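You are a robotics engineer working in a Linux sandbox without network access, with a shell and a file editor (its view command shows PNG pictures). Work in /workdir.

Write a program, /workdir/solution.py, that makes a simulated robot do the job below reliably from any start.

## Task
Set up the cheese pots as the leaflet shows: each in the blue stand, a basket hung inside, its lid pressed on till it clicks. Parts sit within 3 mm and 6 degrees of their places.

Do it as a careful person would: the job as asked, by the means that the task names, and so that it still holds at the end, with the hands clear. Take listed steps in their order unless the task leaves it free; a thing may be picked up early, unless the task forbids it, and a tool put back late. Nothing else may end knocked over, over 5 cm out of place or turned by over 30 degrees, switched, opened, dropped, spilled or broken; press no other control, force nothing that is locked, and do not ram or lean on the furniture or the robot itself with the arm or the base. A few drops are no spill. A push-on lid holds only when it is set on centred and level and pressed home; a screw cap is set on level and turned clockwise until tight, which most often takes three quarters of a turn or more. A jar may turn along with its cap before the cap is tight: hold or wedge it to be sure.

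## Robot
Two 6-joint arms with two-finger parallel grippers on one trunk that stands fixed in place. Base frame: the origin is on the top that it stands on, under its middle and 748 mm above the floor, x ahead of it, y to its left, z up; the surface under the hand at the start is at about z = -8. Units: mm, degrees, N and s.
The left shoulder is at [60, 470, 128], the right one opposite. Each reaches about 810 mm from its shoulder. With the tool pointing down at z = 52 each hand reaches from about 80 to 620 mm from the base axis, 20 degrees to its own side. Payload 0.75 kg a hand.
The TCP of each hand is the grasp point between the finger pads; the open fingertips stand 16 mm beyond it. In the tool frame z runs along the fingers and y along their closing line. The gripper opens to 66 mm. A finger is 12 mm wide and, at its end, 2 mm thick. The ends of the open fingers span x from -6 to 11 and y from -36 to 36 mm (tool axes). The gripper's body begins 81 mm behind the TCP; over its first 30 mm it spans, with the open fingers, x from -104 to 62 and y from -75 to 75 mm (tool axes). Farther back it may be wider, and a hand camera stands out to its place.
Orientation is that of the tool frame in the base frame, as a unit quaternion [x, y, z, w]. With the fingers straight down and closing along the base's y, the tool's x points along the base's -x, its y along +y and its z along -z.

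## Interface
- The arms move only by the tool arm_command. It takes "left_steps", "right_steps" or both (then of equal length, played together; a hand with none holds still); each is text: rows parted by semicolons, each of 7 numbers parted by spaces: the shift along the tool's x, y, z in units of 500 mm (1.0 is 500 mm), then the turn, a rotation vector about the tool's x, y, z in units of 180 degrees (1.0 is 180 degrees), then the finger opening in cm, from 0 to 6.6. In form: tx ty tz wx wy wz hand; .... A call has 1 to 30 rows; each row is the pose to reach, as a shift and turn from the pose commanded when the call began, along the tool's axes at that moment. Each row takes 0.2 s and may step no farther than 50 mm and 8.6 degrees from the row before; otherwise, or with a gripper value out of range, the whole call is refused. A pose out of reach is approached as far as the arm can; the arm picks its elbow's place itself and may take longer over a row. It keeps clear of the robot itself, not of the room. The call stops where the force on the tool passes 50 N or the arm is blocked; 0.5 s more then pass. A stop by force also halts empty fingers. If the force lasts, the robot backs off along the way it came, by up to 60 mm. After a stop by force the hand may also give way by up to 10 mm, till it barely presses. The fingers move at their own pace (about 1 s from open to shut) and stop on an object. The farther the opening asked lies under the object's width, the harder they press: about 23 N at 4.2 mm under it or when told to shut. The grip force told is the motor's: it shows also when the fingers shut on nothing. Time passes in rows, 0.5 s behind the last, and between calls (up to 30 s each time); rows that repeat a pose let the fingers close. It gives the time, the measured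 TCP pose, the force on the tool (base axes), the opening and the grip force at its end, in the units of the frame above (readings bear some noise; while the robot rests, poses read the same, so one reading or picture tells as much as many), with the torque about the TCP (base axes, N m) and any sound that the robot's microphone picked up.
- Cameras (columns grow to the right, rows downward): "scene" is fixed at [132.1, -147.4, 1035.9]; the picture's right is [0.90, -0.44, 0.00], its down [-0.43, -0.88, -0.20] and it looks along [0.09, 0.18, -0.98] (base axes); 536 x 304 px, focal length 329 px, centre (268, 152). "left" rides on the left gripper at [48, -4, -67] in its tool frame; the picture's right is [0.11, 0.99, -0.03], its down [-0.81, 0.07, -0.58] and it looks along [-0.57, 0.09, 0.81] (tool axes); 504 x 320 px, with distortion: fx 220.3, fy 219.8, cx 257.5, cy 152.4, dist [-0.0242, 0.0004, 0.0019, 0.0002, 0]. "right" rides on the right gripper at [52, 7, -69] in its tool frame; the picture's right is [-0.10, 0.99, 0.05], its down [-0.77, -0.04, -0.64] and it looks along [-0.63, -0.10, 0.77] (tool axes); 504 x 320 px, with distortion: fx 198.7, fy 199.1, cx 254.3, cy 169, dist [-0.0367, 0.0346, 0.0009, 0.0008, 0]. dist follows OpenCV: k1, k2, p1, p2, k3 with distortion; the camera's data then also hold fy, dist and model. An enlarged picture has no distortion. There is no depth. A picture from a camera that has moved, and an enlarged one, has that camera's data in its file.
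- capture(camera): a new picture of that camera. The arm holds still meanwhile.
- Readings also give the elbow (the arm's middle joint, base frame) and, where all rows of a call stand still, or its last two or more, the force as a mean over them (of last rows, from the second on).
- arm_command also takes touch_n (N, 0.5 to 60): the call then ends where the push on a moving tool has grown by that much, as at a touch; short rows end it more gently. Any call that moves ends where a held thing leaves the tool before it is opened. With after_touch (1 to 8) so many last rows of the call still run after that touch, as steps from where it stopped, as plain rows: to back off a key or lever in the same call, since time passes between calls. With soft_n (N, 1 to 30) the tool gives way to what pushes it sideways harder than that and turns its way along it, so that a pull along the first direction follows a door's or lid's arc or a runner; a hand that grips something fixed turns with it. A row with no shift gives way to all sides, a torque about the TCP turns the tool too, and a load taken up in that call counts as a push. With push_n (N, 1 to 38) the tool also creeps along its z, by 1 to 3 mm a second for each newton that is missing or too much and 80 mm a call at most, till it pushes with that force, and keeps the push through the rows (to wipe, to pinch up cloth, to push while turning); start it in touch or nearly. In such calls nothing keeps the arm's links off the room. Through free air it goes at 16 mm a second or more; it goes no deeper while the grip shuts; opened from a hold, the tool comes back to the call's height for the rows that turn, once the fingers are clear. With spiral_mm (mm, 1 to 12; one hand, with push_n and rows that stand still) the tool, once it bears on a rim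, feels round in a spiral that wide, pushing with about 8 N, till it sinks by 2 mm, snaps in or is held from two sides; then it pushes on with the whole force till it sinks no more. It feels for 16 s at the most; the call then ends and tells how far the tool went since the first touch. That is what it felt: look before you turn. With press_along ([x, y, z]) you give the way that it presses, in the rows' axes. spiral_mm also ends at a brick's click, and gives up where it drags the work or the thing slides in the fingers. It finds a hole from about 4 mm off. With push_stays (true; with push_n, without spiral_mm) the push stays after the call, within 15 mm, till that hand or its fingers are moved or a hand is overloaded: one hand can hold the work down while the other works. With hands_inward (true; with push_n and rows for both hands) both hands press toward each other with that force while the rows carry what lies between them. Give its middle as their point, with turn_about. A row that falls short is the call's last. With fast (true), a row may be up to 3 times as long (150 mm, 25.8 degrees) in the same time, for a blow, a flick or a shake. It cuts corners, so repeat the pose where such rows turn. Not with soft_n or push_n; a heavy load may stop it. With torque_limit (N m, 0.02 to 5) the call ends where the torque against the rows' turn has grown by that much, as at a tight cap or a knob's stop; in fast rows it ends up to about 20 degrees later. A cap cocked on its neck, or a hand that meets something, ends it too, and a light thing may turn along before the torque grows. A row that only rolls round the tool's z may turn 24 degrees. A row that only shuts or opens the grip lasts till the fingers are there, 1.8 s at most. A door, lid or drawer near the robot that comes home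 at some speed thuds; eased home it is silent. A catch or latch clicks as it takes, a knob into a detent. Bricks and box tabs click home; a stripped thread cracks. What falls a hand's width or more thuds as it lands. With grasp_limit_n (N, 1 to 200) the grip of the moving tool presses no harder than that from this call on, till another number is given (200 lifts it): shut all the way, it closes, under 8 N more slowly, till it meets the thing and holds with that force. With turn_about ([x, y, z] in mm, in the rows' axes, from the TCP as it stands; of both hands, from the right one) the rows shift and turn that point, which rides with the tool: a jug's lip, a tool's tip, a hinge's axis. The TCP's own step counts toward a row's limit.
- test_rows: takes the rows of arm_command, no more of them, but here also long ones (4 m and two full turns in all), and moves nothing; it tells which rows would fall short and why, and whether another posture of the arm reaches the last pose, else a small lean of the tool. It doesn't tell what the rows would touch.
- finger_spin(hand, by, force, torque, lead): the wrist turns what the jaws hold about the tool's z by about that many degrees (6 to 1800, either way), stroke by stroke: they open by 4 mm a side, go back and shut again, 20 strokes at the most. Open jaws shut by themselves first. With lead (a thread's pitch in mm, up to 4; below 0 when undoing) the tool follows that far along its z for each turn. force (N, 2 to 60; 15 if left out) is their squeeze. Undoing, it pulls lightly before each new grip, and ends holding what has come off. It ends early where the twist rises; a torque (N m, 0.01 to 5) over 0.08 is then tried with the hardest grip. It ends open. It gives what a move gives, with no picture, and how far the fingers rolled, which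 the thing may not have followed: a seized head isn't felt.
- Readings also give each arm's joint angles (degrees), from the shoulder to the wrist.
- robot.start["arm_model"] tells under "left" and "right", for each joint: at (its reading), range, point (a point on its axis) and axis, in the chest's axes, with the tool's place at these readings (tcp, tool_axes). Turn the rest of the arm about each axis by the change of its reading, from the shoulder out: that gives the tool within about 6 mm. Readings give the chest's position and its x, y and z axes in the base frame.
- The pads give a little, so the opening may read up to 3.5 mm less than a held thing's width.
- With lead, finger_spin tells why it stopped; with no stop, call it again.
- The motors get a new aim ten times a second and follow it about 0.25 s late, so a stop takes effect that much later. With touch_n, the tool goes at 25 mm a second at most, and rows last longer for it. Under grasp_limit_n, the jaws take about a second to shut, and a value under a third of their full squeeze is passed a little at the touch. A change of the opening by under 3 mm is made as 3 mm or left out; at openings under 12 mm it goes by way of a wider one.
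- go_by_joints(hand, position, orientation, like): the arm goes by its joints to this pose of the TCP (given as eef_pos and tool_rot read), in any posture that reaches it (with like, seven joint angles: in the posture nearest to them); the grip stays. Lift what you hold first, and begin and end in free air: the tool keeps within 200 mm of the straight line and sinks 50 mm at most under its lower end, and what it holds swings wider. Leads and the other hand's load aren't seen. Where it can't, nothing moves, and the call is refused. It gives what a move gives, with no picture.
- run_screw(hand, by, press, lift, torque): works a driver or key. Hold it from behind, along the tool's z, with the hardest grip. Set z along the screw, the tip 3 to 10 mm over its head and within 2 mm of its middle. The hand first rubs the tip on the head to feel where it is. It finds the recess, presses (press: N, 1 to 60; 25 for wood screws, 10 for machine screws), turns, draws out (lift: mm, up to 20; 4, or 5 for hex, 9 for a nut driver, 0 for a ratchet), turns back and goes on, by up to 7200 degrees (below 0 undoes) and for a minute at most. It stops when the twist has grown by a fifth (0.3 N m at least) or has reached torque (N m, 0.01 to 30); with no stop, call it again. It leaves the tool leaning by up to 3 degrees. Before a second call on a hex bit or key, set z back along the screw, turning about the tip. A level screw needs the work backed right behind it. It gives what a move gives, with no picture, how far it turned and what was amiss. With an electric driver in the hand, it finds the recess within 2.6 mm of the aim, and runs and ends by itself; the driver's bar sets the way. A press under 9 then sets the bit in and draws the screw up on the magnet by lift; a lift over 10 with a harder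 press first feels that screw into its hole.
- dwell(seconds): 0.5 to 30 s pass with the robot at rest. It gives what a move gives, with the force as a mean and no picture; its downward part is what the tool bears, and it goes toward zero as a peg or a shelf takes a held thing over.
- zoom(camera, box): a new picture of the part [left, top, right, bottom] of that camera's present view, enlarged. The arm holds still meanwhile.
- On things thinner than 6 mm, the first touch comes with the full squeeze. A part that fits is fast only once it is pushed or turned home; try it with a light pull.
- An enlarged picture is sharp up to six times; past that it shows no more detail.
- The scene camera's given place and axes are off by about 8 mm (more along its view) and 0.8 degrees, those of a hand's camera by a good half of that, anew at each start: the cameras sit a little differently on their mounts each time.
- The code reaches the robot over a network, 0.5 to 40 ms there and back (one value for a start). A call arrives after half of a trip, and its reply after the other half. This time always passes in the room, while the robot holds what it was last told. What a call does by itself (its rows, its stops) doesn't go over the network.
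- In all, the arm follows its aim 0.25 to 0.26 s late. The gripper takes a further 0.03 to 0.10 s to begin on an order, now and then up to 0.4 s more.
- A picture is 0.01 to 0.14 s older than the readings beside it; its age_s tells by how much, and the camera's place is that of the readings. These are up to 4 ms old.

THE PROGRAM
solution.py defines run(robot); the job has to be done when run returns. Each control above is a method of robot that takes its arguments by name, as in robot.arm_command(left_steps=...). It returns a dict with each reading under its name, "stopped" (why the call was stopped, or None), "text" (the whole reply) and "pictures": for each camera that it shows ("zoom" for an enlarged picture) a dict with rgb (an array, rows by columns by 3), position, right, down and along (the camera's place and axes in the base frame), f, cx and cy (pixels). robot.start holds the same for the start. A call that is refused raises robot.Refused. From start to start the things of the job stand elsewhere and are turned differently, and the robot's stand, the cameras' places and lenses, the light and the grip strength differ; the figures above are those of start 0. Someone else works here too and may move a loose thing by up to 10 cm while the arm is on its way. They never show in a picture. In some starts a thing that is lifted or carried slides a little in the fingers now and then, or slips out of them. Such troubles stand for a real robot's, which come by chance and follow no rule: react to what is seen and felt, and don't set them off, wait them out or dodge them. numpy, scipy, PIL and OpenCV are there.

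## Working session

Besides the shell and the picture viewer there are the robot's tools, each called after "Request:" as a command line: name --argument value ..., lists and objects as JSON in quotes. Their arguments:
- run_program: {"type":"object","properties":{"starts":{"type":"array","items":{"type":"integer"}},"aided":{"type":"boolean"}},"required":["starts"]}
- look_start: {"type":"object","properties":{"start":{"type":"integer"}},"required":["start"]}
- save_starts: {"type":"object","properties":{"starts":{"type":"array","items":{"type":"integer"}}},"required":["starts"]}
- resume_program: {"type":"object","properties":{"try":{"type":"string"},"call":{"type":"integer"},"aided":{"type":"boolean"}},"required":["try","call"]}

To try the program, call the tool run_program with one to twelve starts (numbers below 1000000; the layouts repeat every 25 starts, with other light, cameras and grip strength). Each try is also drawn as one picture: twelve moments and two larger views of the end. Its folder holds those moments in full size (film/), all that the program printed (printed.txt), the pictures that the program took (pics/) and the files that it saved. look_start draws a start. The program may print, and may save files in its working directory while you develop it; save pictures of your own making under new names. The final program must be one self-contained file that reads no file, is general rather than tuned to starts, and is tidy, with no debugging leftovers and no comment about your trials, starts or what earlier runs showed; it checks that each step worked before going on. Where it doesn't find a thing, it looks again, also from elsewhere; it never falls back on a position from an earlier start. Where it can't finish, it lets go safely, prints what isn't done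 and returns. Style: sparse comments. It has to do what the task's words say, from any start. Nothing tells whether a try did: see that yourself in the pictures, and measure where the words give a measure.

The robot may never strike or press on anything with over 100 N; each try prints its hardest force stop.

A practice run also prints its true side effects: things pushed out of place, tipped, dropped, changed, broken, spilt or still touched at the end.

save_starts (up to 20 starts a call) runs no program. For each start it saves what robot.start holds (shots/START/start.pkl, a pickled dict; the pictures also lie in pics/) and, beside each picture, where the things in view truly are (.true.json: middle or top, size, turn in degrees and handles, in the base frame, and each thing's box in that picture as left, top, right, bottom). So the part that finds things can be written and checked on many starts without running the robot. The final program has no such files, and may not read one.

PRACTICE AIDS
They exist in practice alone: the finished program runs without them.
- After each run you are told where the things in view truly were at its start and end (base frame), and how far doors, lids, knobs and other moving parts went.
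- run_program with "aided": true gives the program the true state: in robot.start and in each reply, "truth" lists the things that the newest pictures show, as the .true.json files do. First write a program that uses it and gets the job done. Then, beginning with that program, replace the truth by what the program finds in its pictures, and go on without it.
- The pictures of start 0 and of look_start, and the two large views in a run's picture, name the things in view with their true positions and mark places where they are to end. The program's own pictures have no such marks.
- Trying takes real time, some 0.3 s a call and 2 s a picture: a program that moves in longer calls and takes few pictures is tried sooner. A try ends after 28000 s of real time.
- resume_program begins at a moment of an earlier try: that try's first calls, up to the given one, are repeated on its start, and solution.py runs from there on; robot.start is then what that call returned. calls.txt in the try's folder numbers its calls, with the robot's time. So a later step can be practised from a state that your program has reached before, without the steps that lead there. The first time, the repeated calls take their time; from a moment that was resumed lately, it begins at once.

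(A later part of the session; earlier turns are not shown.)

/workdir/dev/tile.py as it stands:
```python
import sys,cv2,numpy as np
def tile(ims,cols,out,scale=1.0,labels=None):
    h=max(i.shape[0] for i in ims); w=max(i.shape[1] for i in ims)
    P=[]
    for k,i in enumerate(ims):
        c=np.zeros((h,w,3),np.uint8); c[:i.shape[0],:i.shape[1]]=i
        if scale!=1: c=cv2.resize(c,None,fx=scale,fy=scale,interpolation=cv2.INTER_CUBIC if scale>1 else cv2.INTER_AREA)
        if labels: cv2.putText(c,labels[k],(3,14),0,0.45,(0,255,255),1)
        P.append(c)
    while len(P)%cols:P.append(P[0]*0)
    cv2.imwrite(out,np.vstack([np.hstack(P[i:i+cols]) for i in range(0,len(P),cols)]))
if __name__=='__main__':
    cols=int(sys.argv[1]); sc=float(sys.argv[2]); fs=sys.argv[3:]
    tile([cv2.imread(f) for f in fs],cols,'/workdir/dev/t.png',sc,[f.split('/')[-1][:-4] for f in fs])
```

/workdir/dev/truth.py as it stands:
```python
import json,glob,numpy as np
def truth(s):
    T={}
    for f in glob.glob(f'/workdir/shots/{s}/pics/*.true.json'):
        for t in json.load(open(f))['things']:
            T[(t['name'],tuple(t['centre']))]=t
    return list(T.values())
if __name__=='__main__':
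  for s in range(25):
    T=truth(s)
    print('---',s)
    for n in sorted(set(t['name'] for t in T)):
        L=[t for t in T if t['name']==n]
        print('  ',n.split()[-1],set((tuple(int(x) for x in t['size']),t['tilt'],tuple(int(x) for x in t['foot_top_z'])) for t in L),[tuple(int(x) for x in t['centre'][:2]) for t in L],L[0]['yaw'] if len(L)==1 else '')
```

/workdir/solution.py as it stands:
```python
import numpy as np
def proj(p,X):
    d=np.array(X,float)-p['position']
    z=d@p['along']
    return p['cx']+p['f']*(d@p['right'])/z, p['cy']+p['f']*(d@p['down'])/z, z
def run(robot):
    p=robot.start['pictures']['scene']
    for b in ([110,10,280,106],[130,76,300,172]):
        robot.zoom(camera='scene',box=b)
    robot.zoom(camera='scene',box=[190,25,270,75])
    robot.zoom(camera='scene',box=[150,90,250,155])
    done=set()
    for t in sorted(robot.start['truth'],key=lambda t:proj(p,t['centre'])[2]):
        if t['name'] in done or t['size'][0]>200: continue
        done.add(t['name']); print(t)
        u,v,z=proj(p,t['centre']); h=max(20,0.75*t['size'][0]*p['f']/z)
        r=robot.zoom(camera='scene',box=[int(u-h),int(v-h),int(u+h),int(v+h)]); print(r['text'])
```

View /workdir/dev/t.png

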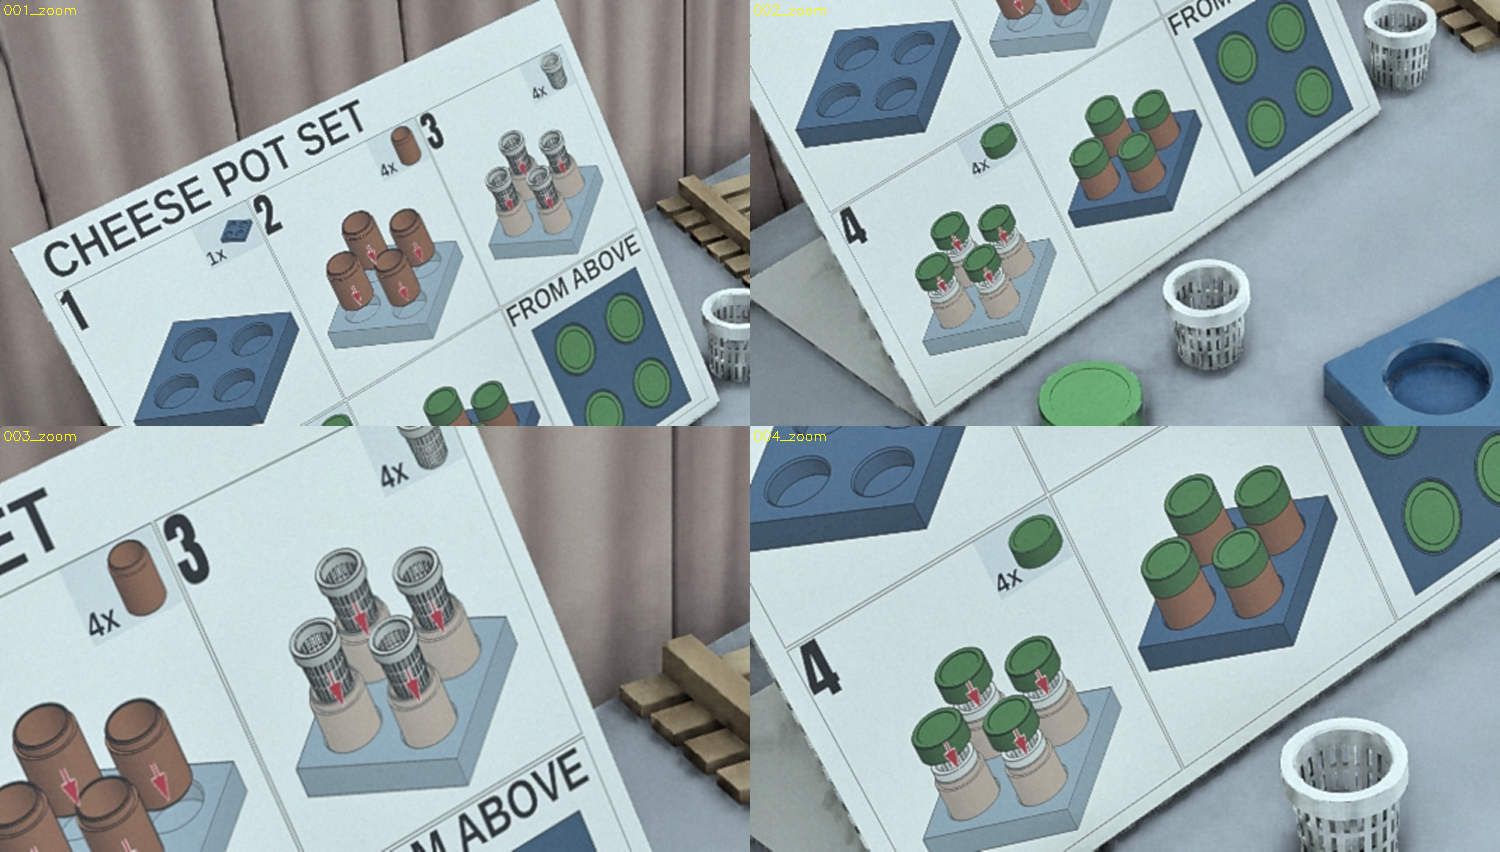

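```bash
cd /workdir
cat > dev/cams.py <<'E'
import pickle,numpy as np,cv2
from scipy.spatial.transform import Rotation as R
from tile import tile
np.set_printoptions(precision=2,suppress=True,linewidth=200)
ims=[]
for s in range(25):
    d=pickle.load(open(f'/workdir/shots/{s}/start.pkl','rb'))
    o=[]
    for h in('left','right'):
        p=d['pictures'][h]; M=R.from_quat(d[h+'_tool_rot']).as_matrix()
        o+=[((p['position']-d[h+'_eef_pos'])@M).round(),p['along']@M,p['right']@M]
        if s<12: ims.append(p['rgb'][...,::-1])
    print(s,*o, d['left_tool_rot'] if s in (9,10) else '')
tile(ims,4,'/workdir/dev/t.png',0.75)
E
cd dev; python3 cams.py
```

```text
0 [ 48.  -4. -67.] [-0.57  0.09  0.81] [ 0.11  0.99 -0.03] [ 50.   8. -71.] [-0.64 -0.1   0.77] [-0.1   0.99  0.05] 
1 [ 48.  -5. -67.] [-0.63  0.1   0.77] [ 0.06  0.99 -0.08] [ 50.   1. -68.] [-0.55  0.    0.83] [-0.04  1.   -0.03] 
2 [ 55.  -7. -70.] [-0.51 -0.02  0.86] [-0.05  1.   -0.  ] [ 46.   9. -67.] [-0.54  0.01  0.84] [-0.06  1.   -0.05] 
3 [ 48.   2. -69.] [-0.6   0.05  0.79] [ 0.01  1.   -0.06] [ 50.  11. -70.] [-0.51 -0.07  0.86] [-0.1   0.99  0.03] 
4 [ 50.  -6. -66.] [-0.57  0.05  0.82] [ 0.08  1.   -0.  ] [ 44.   9. -68.] [-0.62 -0.04  0.78] [-0.01  1.    0.04] 
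5 [ 54.  -4. -72.] [-0.53  0.04  0.85] [0.09 1.   0.01] [ 49.   3. -73.] [-0.56  0.03  0.83] [ 0.02  1.   -0.03] 
6 [ 51.  -1. -72.] [-0.52  0.08  0.85] [0.17 0.99 0.01] [ 45.   5. -70.] [-0.54 -0.04  0.84] [-0.15  0.99 -0.05] 
7 [ 45.  -2. -67.] [-0.64  0.05  0.77] [0.13 0.99 0.05] [ 54.   9. -72.] [-0.51  0.02  0.86] [ 0.04  1.   -0.  ] 
8 [ 45.  -1. -68.] [-0.54  0.01  0.84] [0.13 0.99 0.08] [ 47.   7. -68.] [-0.61 -0.06  0.79] [-0.01  1.    0.07] 
9 [ 51.   1. -68.] [-0.57 -0.    0.82] [0.03 1.   0.03] [ 44.  -2. -70.] [-0.61  0.    0.79] [-0.11  0.99 -0.09] [0.004, 0.982, 0.002, 0.187]
10 [ 49.  -5. -67.] [-0.6  -0.02  0.8 ] [0.   1.   0.03] [ 49.   8. -66.] [-0.55 -0.04  0.84] [-0.13  0.99 -0.03] [0.001, 1.0, 0.001, -0.009]
11 [ 51.  -4. -71.] [-0.59  0.1   0.8 ] [ 0.12  0.99 -0.04] [ 50.   4. -67.] [-0.54 -0.    0.84] [-0.04  1.   -0.02] 
12 [ 48.  -2. -70.] [-0.56  0.06  0.83] [ 0.02  1.   -0.06] [ 48.   6. -66.] [-0.6  -0.02  0.8 ] [-0.    1.    0.03] 
13 [ 54.   2. -70.] [-0.58  0.09  0.81] [ 0.04  1.   -0.09] [ 53.   5. -69.] [-0.63 -0.05  0.77] [-0.09  1.   -0.01] 
14 [ 49.  -2. -66.] [-0.56  0.07  0.83] [ 0.01  1.   -0.08] [ 49.   8. -70.] [-0.52 -0.04  0.85] [-0.01  1.    0.04] 
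15 [ 53.  -6. -69.] [-0.63  0.05  0.78] [ 0.04  1.   -0.03] [ 43.   6. -67.] [-0.63 -0.08  0.77] [-0.11  0.99  0.02] 
16 [ 45.  -0. -66.] [-0.62  0.09  0.78] [ 0.13  0.99 -0.01] [ 47.  10. -69.] [-0.53 -0.01  0.85] [-0.04  1.   -0.01] 
17 [ 46.   0. -69.] [-0.55  0.07  0.83] [0.14 0.99 0.  ] [ 48.   8. -67.] [-0.56 -0.01  0.83] [0.03 1.   0.03] 
18 [ 49.  -7. -70.] [-0.5   0.05  0.86] [ 0.07  1.   -0.01] [ 51.   4. -67.] [-0.64  0.03  0.77] [-0.03  1.   -0.06] 
19 [ 50.  -3. -68.] [-0.61  0.06  0.79] [ 0.1  1.  -0. ] [ 50.   2. -71.] [-0.51 -0.03  0.86] [-0.09  1.   -0.02] 
20 [ 48.  -7. -68.] [-0.58  0.07  0.81] [ 0.05  1.   -0.05] [ 47.   8. -68.] [-0.6   0.03  0.8 ] [ 0.03  1.   -0.01] 
21 [ 55.  -1. -71.] [-0.61  0.01  0.79] [-0.02  1.   -0.02] [ 50.   6. -71.] [-0.61 -0.09  0.79] [-0.07  1.    0.05] 
22 [ 47.  -5. -68.] [-0.58  0.01  0.82] [-0.02  1.   -0.03] [ 51.  10. -72.] [-0.51 -0.1   0.86] [-0.04  1.    0.09] 
23 [ 44.   1. -65.] [-0.56 -0.    0.83] [0.06 1.   0.05] [ 46.   0. -73.] [-0.56 -0.05  0.83] [-0.05  1.    0.02] 
24 [ 47.  -2. -70.] [-0.58 -0.03  0.82] [-0.02  1.    0.02] [ 51.   3. -72.] [-0.62  0.01  0.79] [-0.1   0.99 -0.1 ] 
```

View /workdir/dev/t.png

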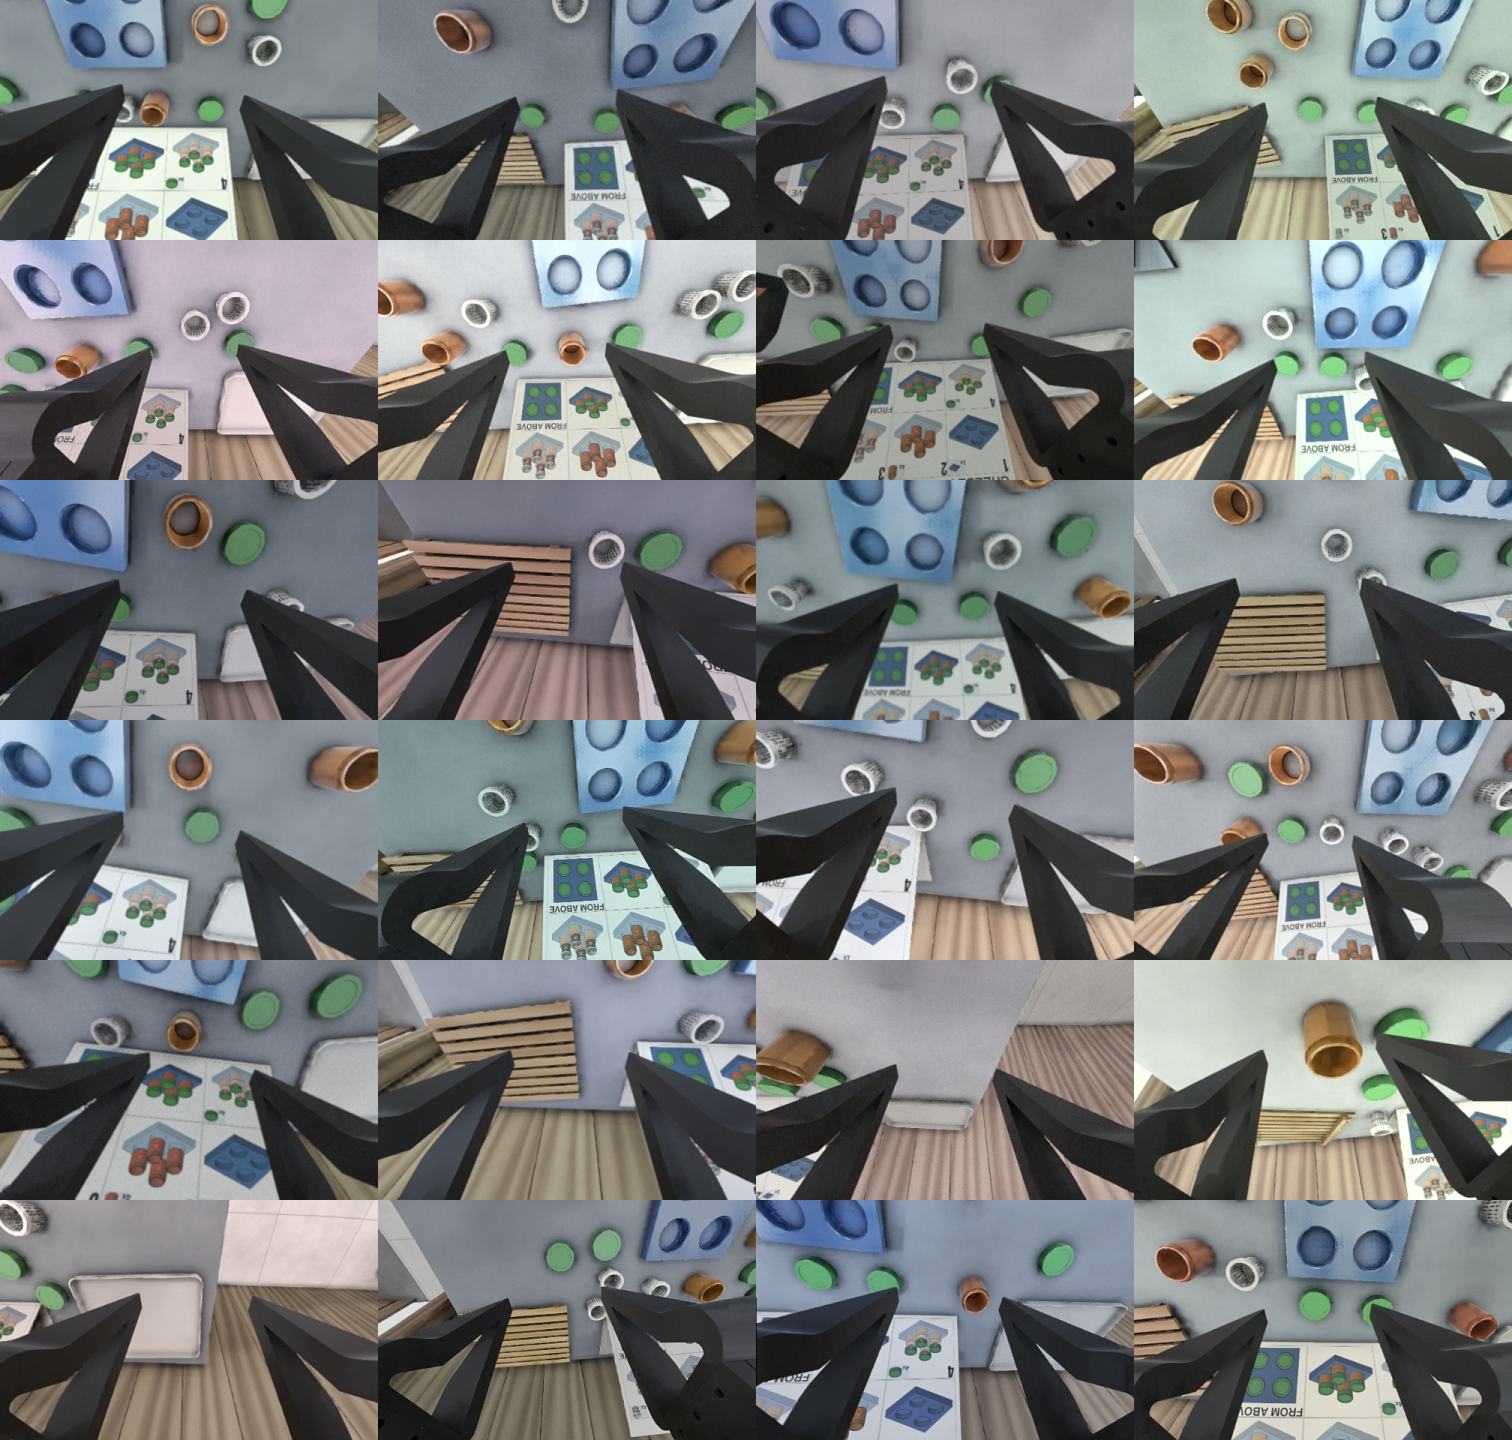

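```bash
cd /workdir; cat > dev/xlib.py <<'E'
import numpy as np, pickle
from scipy.spatial.transform import Rotation as Rot
np.set_printoptions(precision=2,suppress=True,linewidth=200)
DOWN=np.diag([-1.,1,-1])
def down(yaw,pitch=0): return Rot.from_euler('z',yaw,degrees=True).as_matrix()@DOWN@Rot.from_euler('y',pitch,degrees=True).as_matrix()
def proj(p,X):
    d=np.array(X,float)-p['position']; z=d@p['along']
    return p['cx']+p['f']*(d@p['right'])/z, p['cy']+p['f']*(d@p['down'])/z, z
class X:
    def __init__(s,robot):
        s.robot=robot; s.r=robot.start; s.log=[]; s.grip={'left':6.6,'right':6.6}
        s.cmd={h:s.pose(h) for h in s.grip}
    def pose(s,h): return np.array(s.r[h+'_eef_pos']),Rot.from_quat(s.r[h+'_tool_rot']).as_matrix()
    def go(s,h,p=None,R=None,step=35,hold=0,grip=None,n=None,quiet=False,**kw):
        p0,R0=s.cmd[h]; p=p0 if p is None else np.array(p,float); R=R0 if R is None else R
        if grip is not None: s.grip[h]=grip
        d=R0.T@(p-p0); w=Rot.from_matrix(R0.T@R).as_rotvec(degrees=True)
        n=n or int(max(1,np.ceil(np.linalg.norm(d)/step),np.ceil(np.linalg.norm(w)/7.5)))
        rows=[' '.join('%.6f'%v for v in [*(d*t/500),*(w*t/180),s.grip[h]]) for t in list(np.arange(1,n+1)/n)+[1]*hold]
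        s.r=s.robot.arm_command(**{h+'_steps':';'.join(rows)},**kw); s.cmd[h]=(p,R)
        q,Q=s.pose(h)
        if not quiet: print('t%.1f'%s.r['clock'],h,'cmd',p,'err',q-p,Rot.from_matrix(Q@R.T).as_rotvec(degrees=True),'F',s.r[h+'_ft_force'],'w',s.r[h+'_grip_width'],s.r[h+'_grip_force'],s.r['stopped'] or '',[ (k,v) for k,v in s.r.items() if 'sound' in k or 'heard' in k] or '')
        return s.r
    def snap(s,cam,tag='',box=None):
        r=s.robot.capture(camera=cam) if box is None else s.robot.zoom(camera=cam,box=[int(b) for b in box])
        p=list(r['pictures'].values())[0]
        s.log.append(dict(cam=cam,tag=tag,pic=p,read={k:v for k,v in s.r.items() if k not in('pictures','truth')},truth=r.get('truth'),cmd=dict(s.cmd)))
        return p
    def szoom(s,P,size,tag=''):
        p=s.robot.start['pictures']['scene'] if 'scene' in s.robot.start['pictures'] else s.scene
        u,v,z=proj(p,P); h=max(25,0.5*size*p['f']/z)
        return s.snap('scene',tag,[max(0,u-h),max(0,v-h),min(535,u+h),min(303,v+h)])
    def save(s):
        pickle.dump(dict(start=s.robot.start,log=s.log),open('log.pkl','wb'))
E
cat dev/xlib.py > solution.py; cat >> solution.py <<'E'
def run(robot):
    x=X(robot)
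    try:
        x.go('right',[330,-520,220],down(-20))
        x.go('left',[330,420,220],down(0))
        for P,sz in (([290,-149,22],70),([406,-72,17],70),([320,-235,3],70),([301,-349,22],70),([272,66,6],200),([230,24,15],70)):
            x.szoom(P,sz,'geo')
        x.go('left',[270,66,150],down(0)); x.snap('left','stand')
        x.szoom([270,66,230],300,'hand'); x.szoom([270,66,160],70,'hand')
        print('steps')
        p=np.array([270,66,150.])
        for ax in range(3):
            for d in (1,1,1,1,-1,-1,-1,-1,-1,-1,-1,3):
                p[ax]+=d; x.go('left',p.copy())
        for P,yaw in (([300,66,110],0),([240,66,200],0),([290,40,130],-45),([270,30,130],-90),([240,40,130],-135),([290,90,130],45),([270,100,130],90)):
            x.go('left',P,down(yaw)); x.snap('left','stand'); print(x.r['left_joint angles'])
        x.szoom([270,100,210],300,'hand'); x.szoom([270,100,140],70,'hand')
        for g in (6.6,5,3,0):
            x.go('left',grip=g); x.snap('left','fing'); x.snap('left','fingz',[130,50,380,210])
        x.szoom([270,100,140],70,'hand')
        x.go('left',[330,420,220],down(0),grip=6.6)
        for P,yaw in (([300,66,110],0),([240,66,200],0),([290,40,130],-45),([270,30,130],-90),([290,90,130],45),([270,100,130],90),([240,90,130],135)):
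            x.go('right',P,down(yaw)); x.snap('right','stand'); print(x.r['right_joint angles'])
    finally:
        x.save()
E
```

```text
(no output)
```

Request:
run_program --starts '[7]' --aided true

```text
start 7: the program ran to its end; ended at 69 s after 92 calls; force stops 0; side effects: none; picture: runs/006_start7/film.png
truly, at the start (base frame, mm): blue stoneware stand middle [272.0, 66.0, 6.0], turned 92.0 degrees; brown cheese pot middle [243.0, 260.0, 22.0], turned 58.0 degrees; white draining basket middle [470.0, 170.0, 17.0], turned 41.0 degrees; brown cheese pot middle [301.0, -349.0, 22.0], turned 27.0 degrees; white draining basket middle [426.0, 70.0, 17.0], turned -79.0 degrees; brown cheese pot middle [290.0, -149.0, 22.0], turned -95.0 degrees; white draining basket middle [311.0, 237.0, 17.0], turned -55.0 degrees; brown cheese pot middle [430.0, -266.0, 22.0], turned -162.0 degrees; white draining basket middle [406.0, -72.0, 17.0], turned -68.0 degrees; green lid middle [373.0, 330.0, 3.0], turned 48.0 degrees; green lid middle [536.0, 303.0, 3.0], turned 95.0 degrees; green lid middle [421.0, -162.0, 3.0], turned 73.0 degrees; green lid middle [320.0, -235.0, 3.0], turned -58.0 degrees; cheese pot leaflet middle [647.0, -4.0, 115.0], turned -77.0 degrees; white whey tray middle [580.0, 527.0, 4.0], turned -84.0 degrees
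truly, at the end (base frame, mm): blue stoneware stand middle [272.0, 66.0, 6.0], turned 92.0 degrees; brown cheese pot middle [243.0, 260.0, 22.0], turned 58.0 degrees; white draining basket middle [470.0, 170.0, 17.0], turned 41.0 degrees; brown cheese pot middle [301.0, -349.0, 22.0], turned 27.0 degrees; white draining basket middle [426.0, 70.0, 17.0], turned -79.0 degrees; brown cheese pot middle [290.0, -149.0, 22.0], turned -95.0 degrees; white draining basket middle [311.0, 237.0, 17.0], turned -55.0 degrees; brown cheese pot middle [430.0, -266.0, 22.0], turned -162.0 degrees; white draining basket middle [406.0, -72.0, 17.0], turned -68.0 degrees; green lid middle [373.0, 330.0, 3.0], turned 48.0 degrees; green lid middle [536.0, 303.0, 3.0], turned 95.0 degrees; green lid middle [421.0, -162.0, 3.0], turned 73.0 degrees; green lid middle [320.0, -235.0, 3.0], turned -58.0 degrees; cheese pot leaflet middle [647.0, -4.0, 115.0], turned -77.0 degrees; white whey tray middle [580.0, 527.0, 4.0], turned -84.0 degrees
59.9]
t35.8 left cmd [240.  66. 200.] err [  2.2   0.3 -12.6] [ 1.6   0.23 -0.23] F [-0.6, 0.5, -2.8] w 66.0 0.0  
[65.9, 17.8, 0.0, 73.8, -0.4, 89.9, 65.7]
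t37.8 left cmd [290.  40. 130.] err [-2.4  2.  -0.7] [ 0.74 -0.31  0.08] F [-3.1, 5.8, -1.5] w 66.0 0.0  
[62.2, 26.9, 0.0, 70.7, -0.6, 82.9, 17.3]
t39.5 left cmd [270.  30. 130.] err [ 3.1  2.1 -1.8] [ 0.41 -0.41  0.81] F [-1.1, 1.7, 0.6] w 66.0 0.1  
[64.3, 27.3, 0.0, 70.3, -0.5, 82.6, -25.0]
t41.4 left cmd [240.  40. 130.] err [ 4.8  0.2 -7.9] [ 0.79 -0.42  0.8 ] F [2.3, -6.4, 0.4] w 66.0 0.2  
[67.0, 23.8, 0.0, 77.1, -0.7, 79.8, -67.0]
t46.8 left cmd [290.  90. 130.] err [ 0.5 -2.3 -5.2] [ 0.92 -0.12 -0.48] F [3.0, -5.3, -0.2] w 66.0 0.0  
[59.2, 19.5, 0.0, 83.3, -0.5, 78.0, 103.7]
t48.5 left cmd [270. 100. 130.] err [ 3.7 -0.5 -5. ] [ 0.81 -0.16 -0.32] F [4.1, -4.9, 0.9] w 66.0 0.0  
[60.3, 15.9, 0.0, 88.7, -0.6, 75.9, 150.1]
t49.2 left cmd [270. 100. 130.] err [ 3.7 -0.5 -5. ] [ 0.81 -0.16 -0.16] F [2.7, -4.2, 0.4] w 66.0 0.1  
t50.2 left cmd [270. 100. 130.] err [ 3.5 -0.6 -4.9] [ 0.81 -0.16  0.16] F [3.1, -4.1, 0.3] w 49.9 0.0  
t51.1 left cmd [270. 100. 130.] err [ 3.2 -0.1 -5.1] [ 0.65 -0.32  0.16] F [2.8, -5.4, 0.8] w 30.0 0.1  
t52.3 left cmd [270. 100. 130.] err [ 3.2 -0.1 -5.1] [ 0.65 -0.32  0.16] F [1.6, -2.4, -0.8] w 0.0 18.9  
t55.2 left cmd [330. 420. 220.] err [-0.9 -0.4 -7.1] [-0.34  0.92  0.34] F [-1.1, -0.6, -2.5] w 66.0 0.1  
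t59.5 right cmd [300.  66. 110.] err [  6.  -13.2   4. ] [ 0.34 -0.34 -0.92] F [1.2, -1.4, 0.6] w 66.0 0.1  
[64.9, 58.7, 0.0, 15.7, -0.2, 105.1, 65.6]
t60.4 right cmd [240.  66. 200.] err [ 38.4 -15.5 -68.6] [-1.6   0.46 -0.46] F [0.9, 1.2, -2.5] w 66.0 0.0  
[67.3, 56.6, 0.0, 16.3, -0.2, 108.7, 67.7]
t62.5 right cmd [290.  40. 130.] err [ 34.2 -16.6 -60.8] [-1.04  0.18  0.08] F [5.0, 6.6, -1.1] w 66.0 0.0  
[61.9, 48.3, 0.0, 44.4, -0.3, 88.3, 106.8]
t64.2 right cmd [270.  30. 130.] err [ 38.1 -18.  -60.6] [-0.89  0.24 -0.32] F [4.7, 7.2, 0.0] w 66.0 0.1  
[62.9, 42.9, 0.0, 54.4, -0.2, 83.6, 153.3]
t67.5 right cmd [290.  90. 130.] err [ 32.1 -33.8 -48.9] [  0.65  -0.36 -37.78] F [0.6, 1.0, 1.6] w 66.0 0.1  
[63.6, 61.8, 0.0, 16.0, -0.3, 101.6, 56.3]
t68.4 right cmd [270. 100. 130.] err [ 49.4 -43.8 -52. ] [  0.17  -0.35 -75.29] F [-1.6, -3.3, 0.1] w 66.0 0.0  
[63.8, 62.5, 0.0, 15.1, -0.3, 102.4, 49.0]
t69.4 right cmd [240.  90. 130.] err [ 76.4 -31.2 -53.9] [   0.25   -0.1  -113.8 ] F [0.9, 1.3, 0.6] w 66.0 0.1  
[64.2, 62.9, 0.0, 14.9, -0.1, 102.2, 42.9]
```

```bash
cd /workdir; head -45 runs/006_start7/printed.txt | cut -c1-130; ls runs/006_start7 runs/006_start7/pics/*.png | tr '\n' ' ' | sed 's#runs/006_start7/pics/##g'; python3 dev/tile.py 3 1 $(ls runs/006_start7/pics/*zoom.png)
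```

```text
t2.9 right cmd [ 330. -520.  220.] err [-1.8 -0.9 -3.6] [ 1.34  0.35 -0.17] F [-3.2, 1.0, -1.2] w 66.0 0.1  
t4.9 left cmd [330. 420. 220.] err [1.  0.4 2.2] [-0.34 -0.11  0.23] F [3.2, 0.1, 2.3] w 66.0 0.2  
t7.7 left cmd [270.  66. 150.] err [-0.6  3.7 -0.7] [ 0.46 -0.23 -0.23] F [-3.4, 4.9, -0.8] w 66.0 0.1  
steps
t8.4 left cmd [271.  66. 150.] err [-0.9  2.3 -1.4] [ 0.46 -0.23 -0.23] F [-2.7, 5.1, -0.5] w 66.0 0.0  
t9.1 left cmd [272.  66. 150.] err [-2.   2.5 -1.4] [ 0.57 -0.23 -0.23] F [-1.9, 4.1, -2.1] w 66.0 0.1  
t9.8 left cmd [273.  66. 150.] err [-2.6  1.8 -0.2] [ 0.46 -0.23 -0.23] F [-2.6, 4.7, -2.4] w 66.0 0.0  
t10.6 left cmd [274.  66. 150.] err [-3.1  1.5 -0.2] [ 0.46 -0.23 -0.11] F [-2.8, 5.5, -0.9] w 66.0 0.1  
t11.3 left cmd [273.  66. 150.] err [-2.1  1.5 -0.4] [ 0.46 -0.23 -0.11] F [-2.5, 5.1, -1.3] w 66.0 0.1  
t12.0 left cmd [272.  66. 150.] err [-1.1  1.5 -0.4] [ 0.46 -0.23 -0.11] F [-2.7, 3.3, 0.0] w 66.0 0.1  
t12.7 left cmd [271.  66. 150.] err [-0.1  1.5 -0.4] [ 0.46 -0.23 -0.11] F [-2.5, 3.9, -1.7] w 66.0 0.1  
t13.4 left cmd [270.  66. 150.] err [ 0.9  1.2 -0.5] [ 0.46 -0.23 -0.11] F [-0.5, 1.3, 0.6] w 66.0 0.0  
t14.1 left cmd [269.  66. 150.] err [ 2.   1.1 -0.5] [ 0.46 -0.23 -0.11] F [1.4, 0.7, 0.1] w 66.0 0.0  
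t14.8 left cmd [268.  66. 150.] err [ 2.4  0.7 -0.5] [ 0.34 -0.23  0.  ] F [0.7, -0.4, 1.1] w 66.0 0.0  
t15.7 left cmd [267.  66. 150.] err [ 2.8  0.4 -0.4] [ 0.34 -0.23  0.  ] F [0.8, -0.5, 0.8] w 66.0 0.0  
t16.4 left cmd [270.  66. 150.] err [-0.1  0.2 -0.4] [ 0.34 -0.34  0.  ] F [0.3, -0.3, -0.6] w 66.0 0.1  
t17.1 left cmd [270.  67. 150.] err [-0.1 -0.8 -0.5] [ 0.34 -0.34  0.  ] F [1.4, -1.7, 0.6] w 66.0 0.0  
t17.8 left cmd [270.  68. 150.] err [ 0.  -1.9 -0.6] [ 0.34 -0.34  0.  ] F [1.6, -4.2, 0.8] w 66.0 0.0  
t18.5 left cmd [270.  69. 150.] err [-0.2 -2.4 -1.7] [ 0.34 -0.23  0.  ] F [1.1, -4.2, 1.4] w 66.0 0.0  
t19.2 left cmd [270.  70. 150.] err [-0.6 -2.1 -4.2] [ 0.69 -0.11  0.  ] F [2.7, -5.1, 0.8] w 66.0 0.1  
t20.0 left cmd [270.  69. 150.] err [-0.5 -1.  -4.2] [ 0.69 -0.11  0.  ] F [0.7, -2.4, -0.7] w 66.0 0.1  
t20.7 left cmd [270.  68. 150.] err [-0.5  0.  -4.2] [ 0.69 -0.11  0.  ] F [0.0, -0.1, -0.7] w 66.0 0.0  
t21.4 left cmd [270.  67. 150.] err [-0.6  1.2 -3.8] [ 0.8  -0.11  0.  ] F [-2.2, 4.0, -2.0] w 66.0 0.1  
t22.1 left cmd [270.  66. 150.] err [-0.4  1.6 -2.2] [ 0.69 -0.11  0.  ] F [-1.8, 4.8, -2.3] w 66.0 0.0  
t22.8 left cmd [270.  65. 150.] err [-0.1  1.9 -0.8] [ 0.46 -0.23  0.  ] F [-2.3, 6.1, -1.6] w 66.0 0.1  
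t23.6 left cmd [270.  64. 150.] err [ 0.1  2.3 -0.5] [ 0.46 -0.23  0.  ] F [-2.3, 5.5, -1.2] w 66.0 0.1  
t24.3 left cmd [270.  63. 150.] err [ 1.1  1.7 -0.6] [ 0.46 -0.23  0.  ] F [-2.9, 5.3, -1.3] w 66.0 0.0  
t25.0 left cmd [270.  66. 150.] err [ 1.4 -1.9 -0.6] [ 0.34 -0.34  0.  ] F [2.2, -3.6, 0.4] w 66.0 0.0  
t25.7 left cmd [270.  66. 151.] err [ 1.4 -1.9 -1.6] [ 0.34 -0.34  0.  ] F [0.6, -1.9, 0.5] w 66.0 0.1  
t26.4 left cmd [270.  66. 152.] err [ 1.2 -1.6 -2.6] [ 0.46 -0.23  0.  ] F [1.6, -2.8, 0.4] w 66.0 0.1  
t27.1 left cmd [270.  66. 153.] err [ 0.9 -0.8 -3.7] [ 0.57 -0.11  0.  ] F [1.3, -1.7, 0.8] w 66.0 0.1  
t27.8 left cmd [270.  66. 154.] err [ 0.7 -0.4 -4.7] [ 0.69 -0.11  0.  ] F [2.0, -3.5, -0.4] w 66.0 0.1  
t28.6 left cmd [270.  66. 153.] err [ 0.6 -0.3 -3.7] [ 0.8  -0.11  0.  ] F [1.5, -1.5, 0.4] w 66.0 0.0  
t29.3 left cmd [270.  66. 152.] err [ 0.8 -0.6 -2.7] [ 0.69 -0.11  0.  ] F [1.3, -2.5, 0.6] w 66.0 0.0  
t30.0 left cmd [270.  66. 151.] err [ 1.2 -1.3 -1.7] [ 0.46 -0.23  0.  ] F [2.0, -4.1, 1.1] w 66.0 0.0  
t30.7 left cmd [270.  66. 150.] err [ 1.1 -1.3 -1.9] [ 0.46 -0.23  0.  ] F [1.2, -4.1, 0.5] w 66.0 0.0  
t31.4 left cmd [270.  66. 149.] err [ 1.2 -1.5 -2.2] [ 0.34 -0.23  0.  ] F [2.6, -3.6, 0.7] w 66.0 0.1  
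t32.1 left cmd [270.  66. 148.] err [ 1.1 -1.4 -2.1] [ 0.34 -0.34  0.  ] F [1.8, -4.8, 1.8] w 66.0 0.0  
t32.9 left cmd [270.  66. 147.] err [ 1.1 -1.4 -1.1] [ 0.34 -0.34  0.  ] F [2.6, -3.7, 1.5] w 66.0 0.1  
t33.6 left cmd [270.  66. 150.] err [ 0.5 -0.4 -4. ] [ 0.69 -0.11  0.  ] F [0.8, -0.1, 0.1] w 66.0 0.0  
t34.5 left cmd [300.  66. 110.] err [ 0.1 -1.5  5.4] [-0.23 -0.57  0.46] F [-0.6, -0.5, 2.0] w 66.0 0.0  
[59.5, 24.0, 0.0, 78.1, -0.4, 77.4, 59.9]
t35.8 left cmd [240.  66. 200.] err [  2.2   0.3 -12.6] [ 1.6   0.23 -0.23] F [-0.6, 0.5, -2.8] w 66.0 0.0  
[65.9, 17.8, 0.0, 73.8, -0.4, 89.9, 65.7]
t37.8 left cmd [290.  40. 130.] err [-2.4  2.  -0.7] [ 0.74 -0.31  0.08] F [-3.1, 5.8, -1.5] w 66.0 0.0  
000_left.png 000_right.png 000_scene.png 003_zoom.png 004_zoom.png 005_zoom.png 006_zoom.png 007_zoom.png 008_zoom.png 011_left.png 012_zoom.png 013_zoom.png 056_left.png 058_left.png 060_left.png 063_left.png 065_left.png 068_left.png 070_left.png 071_zoom.png 072_zoom.png 074_left.png 075_zoom.png 077_left.png 078_zoom.png 080_left.png 081_zoom.png 084_left.png 085_zoom.png 086_zoom.png 090_right.png 092_right.png 094_right.png 096_right.png 099_right.png 101_right.png 103_right.png  runs/006_start7: calls.txt film film.png log.pkl pics printed.txt solution.py 
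```

View /workdir/dev/t.png

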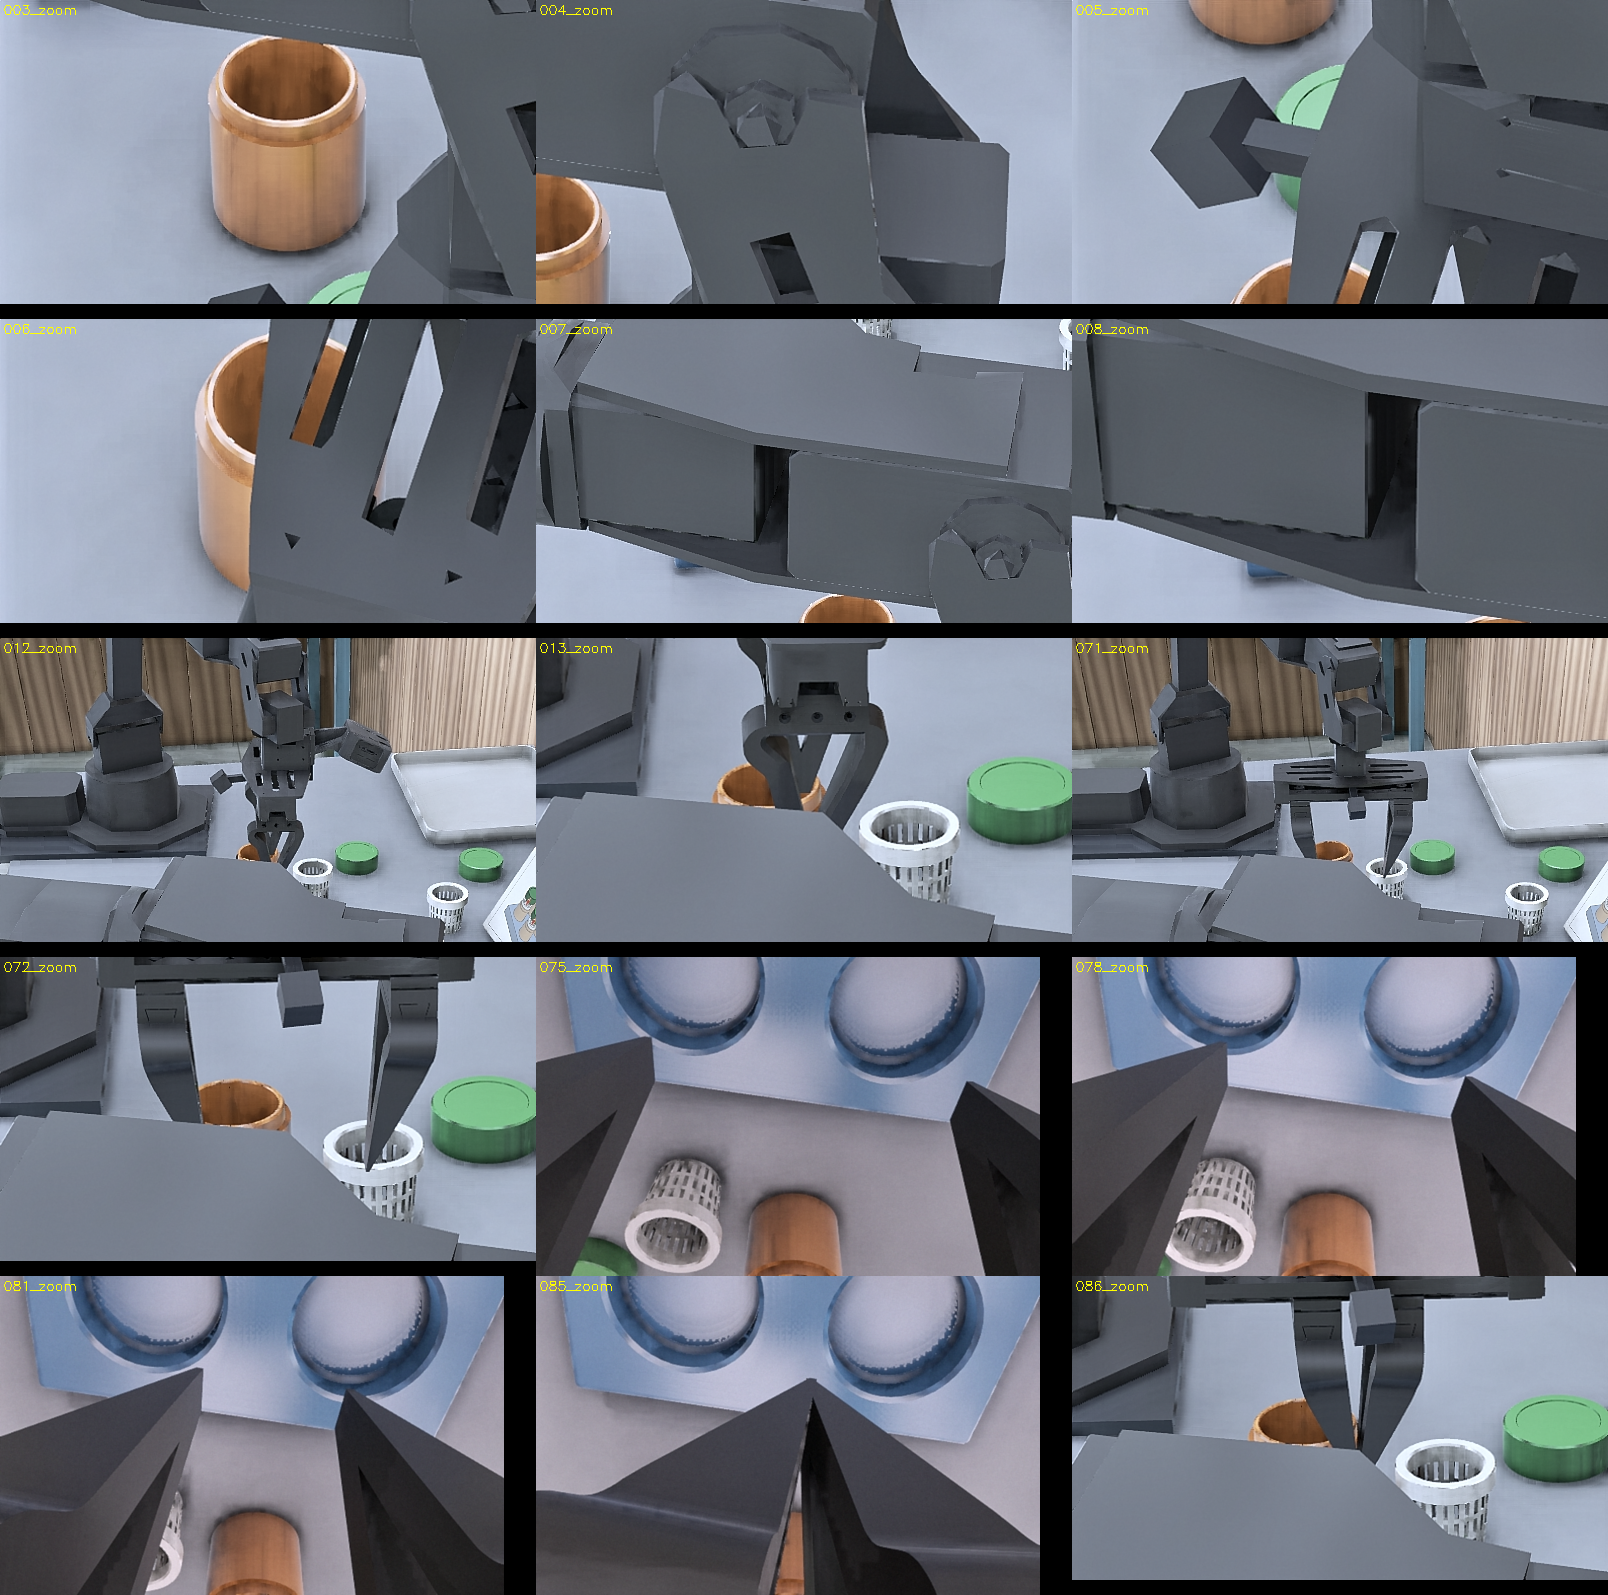

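```bash
cd /workdir
python3 dev/tile.py 4 0.75 runs/006_start7/pics/0{11,56,58,60,63,65,68,70}_left.png runs/006_start7/pics/0{90,92,94,96}_right.png
python3 - <<'E'
import cv2,numpy as np
a=cv2.imread('/workdir/runs/006_start7/pics/003_zoom.png')[20:270,190:390]
b=cv2.imread('/workdir/runs/004_start7/pics/003_zoom.png')[45:170,210:310]
c=cv2.imread('/workdir/runs/004_start7/pics/002_zoom.png')[145:270,185:310]
cv2.imwrite('/workdir/dev/u.png',np.hstack([cv2.resize(i,None,fx=625/i.shape[0],fy=625/i.shape[0],interpolation=cv2.INTER_CUBIC) for i in (a,b,c)]))
E
```

```text
(no output)
```

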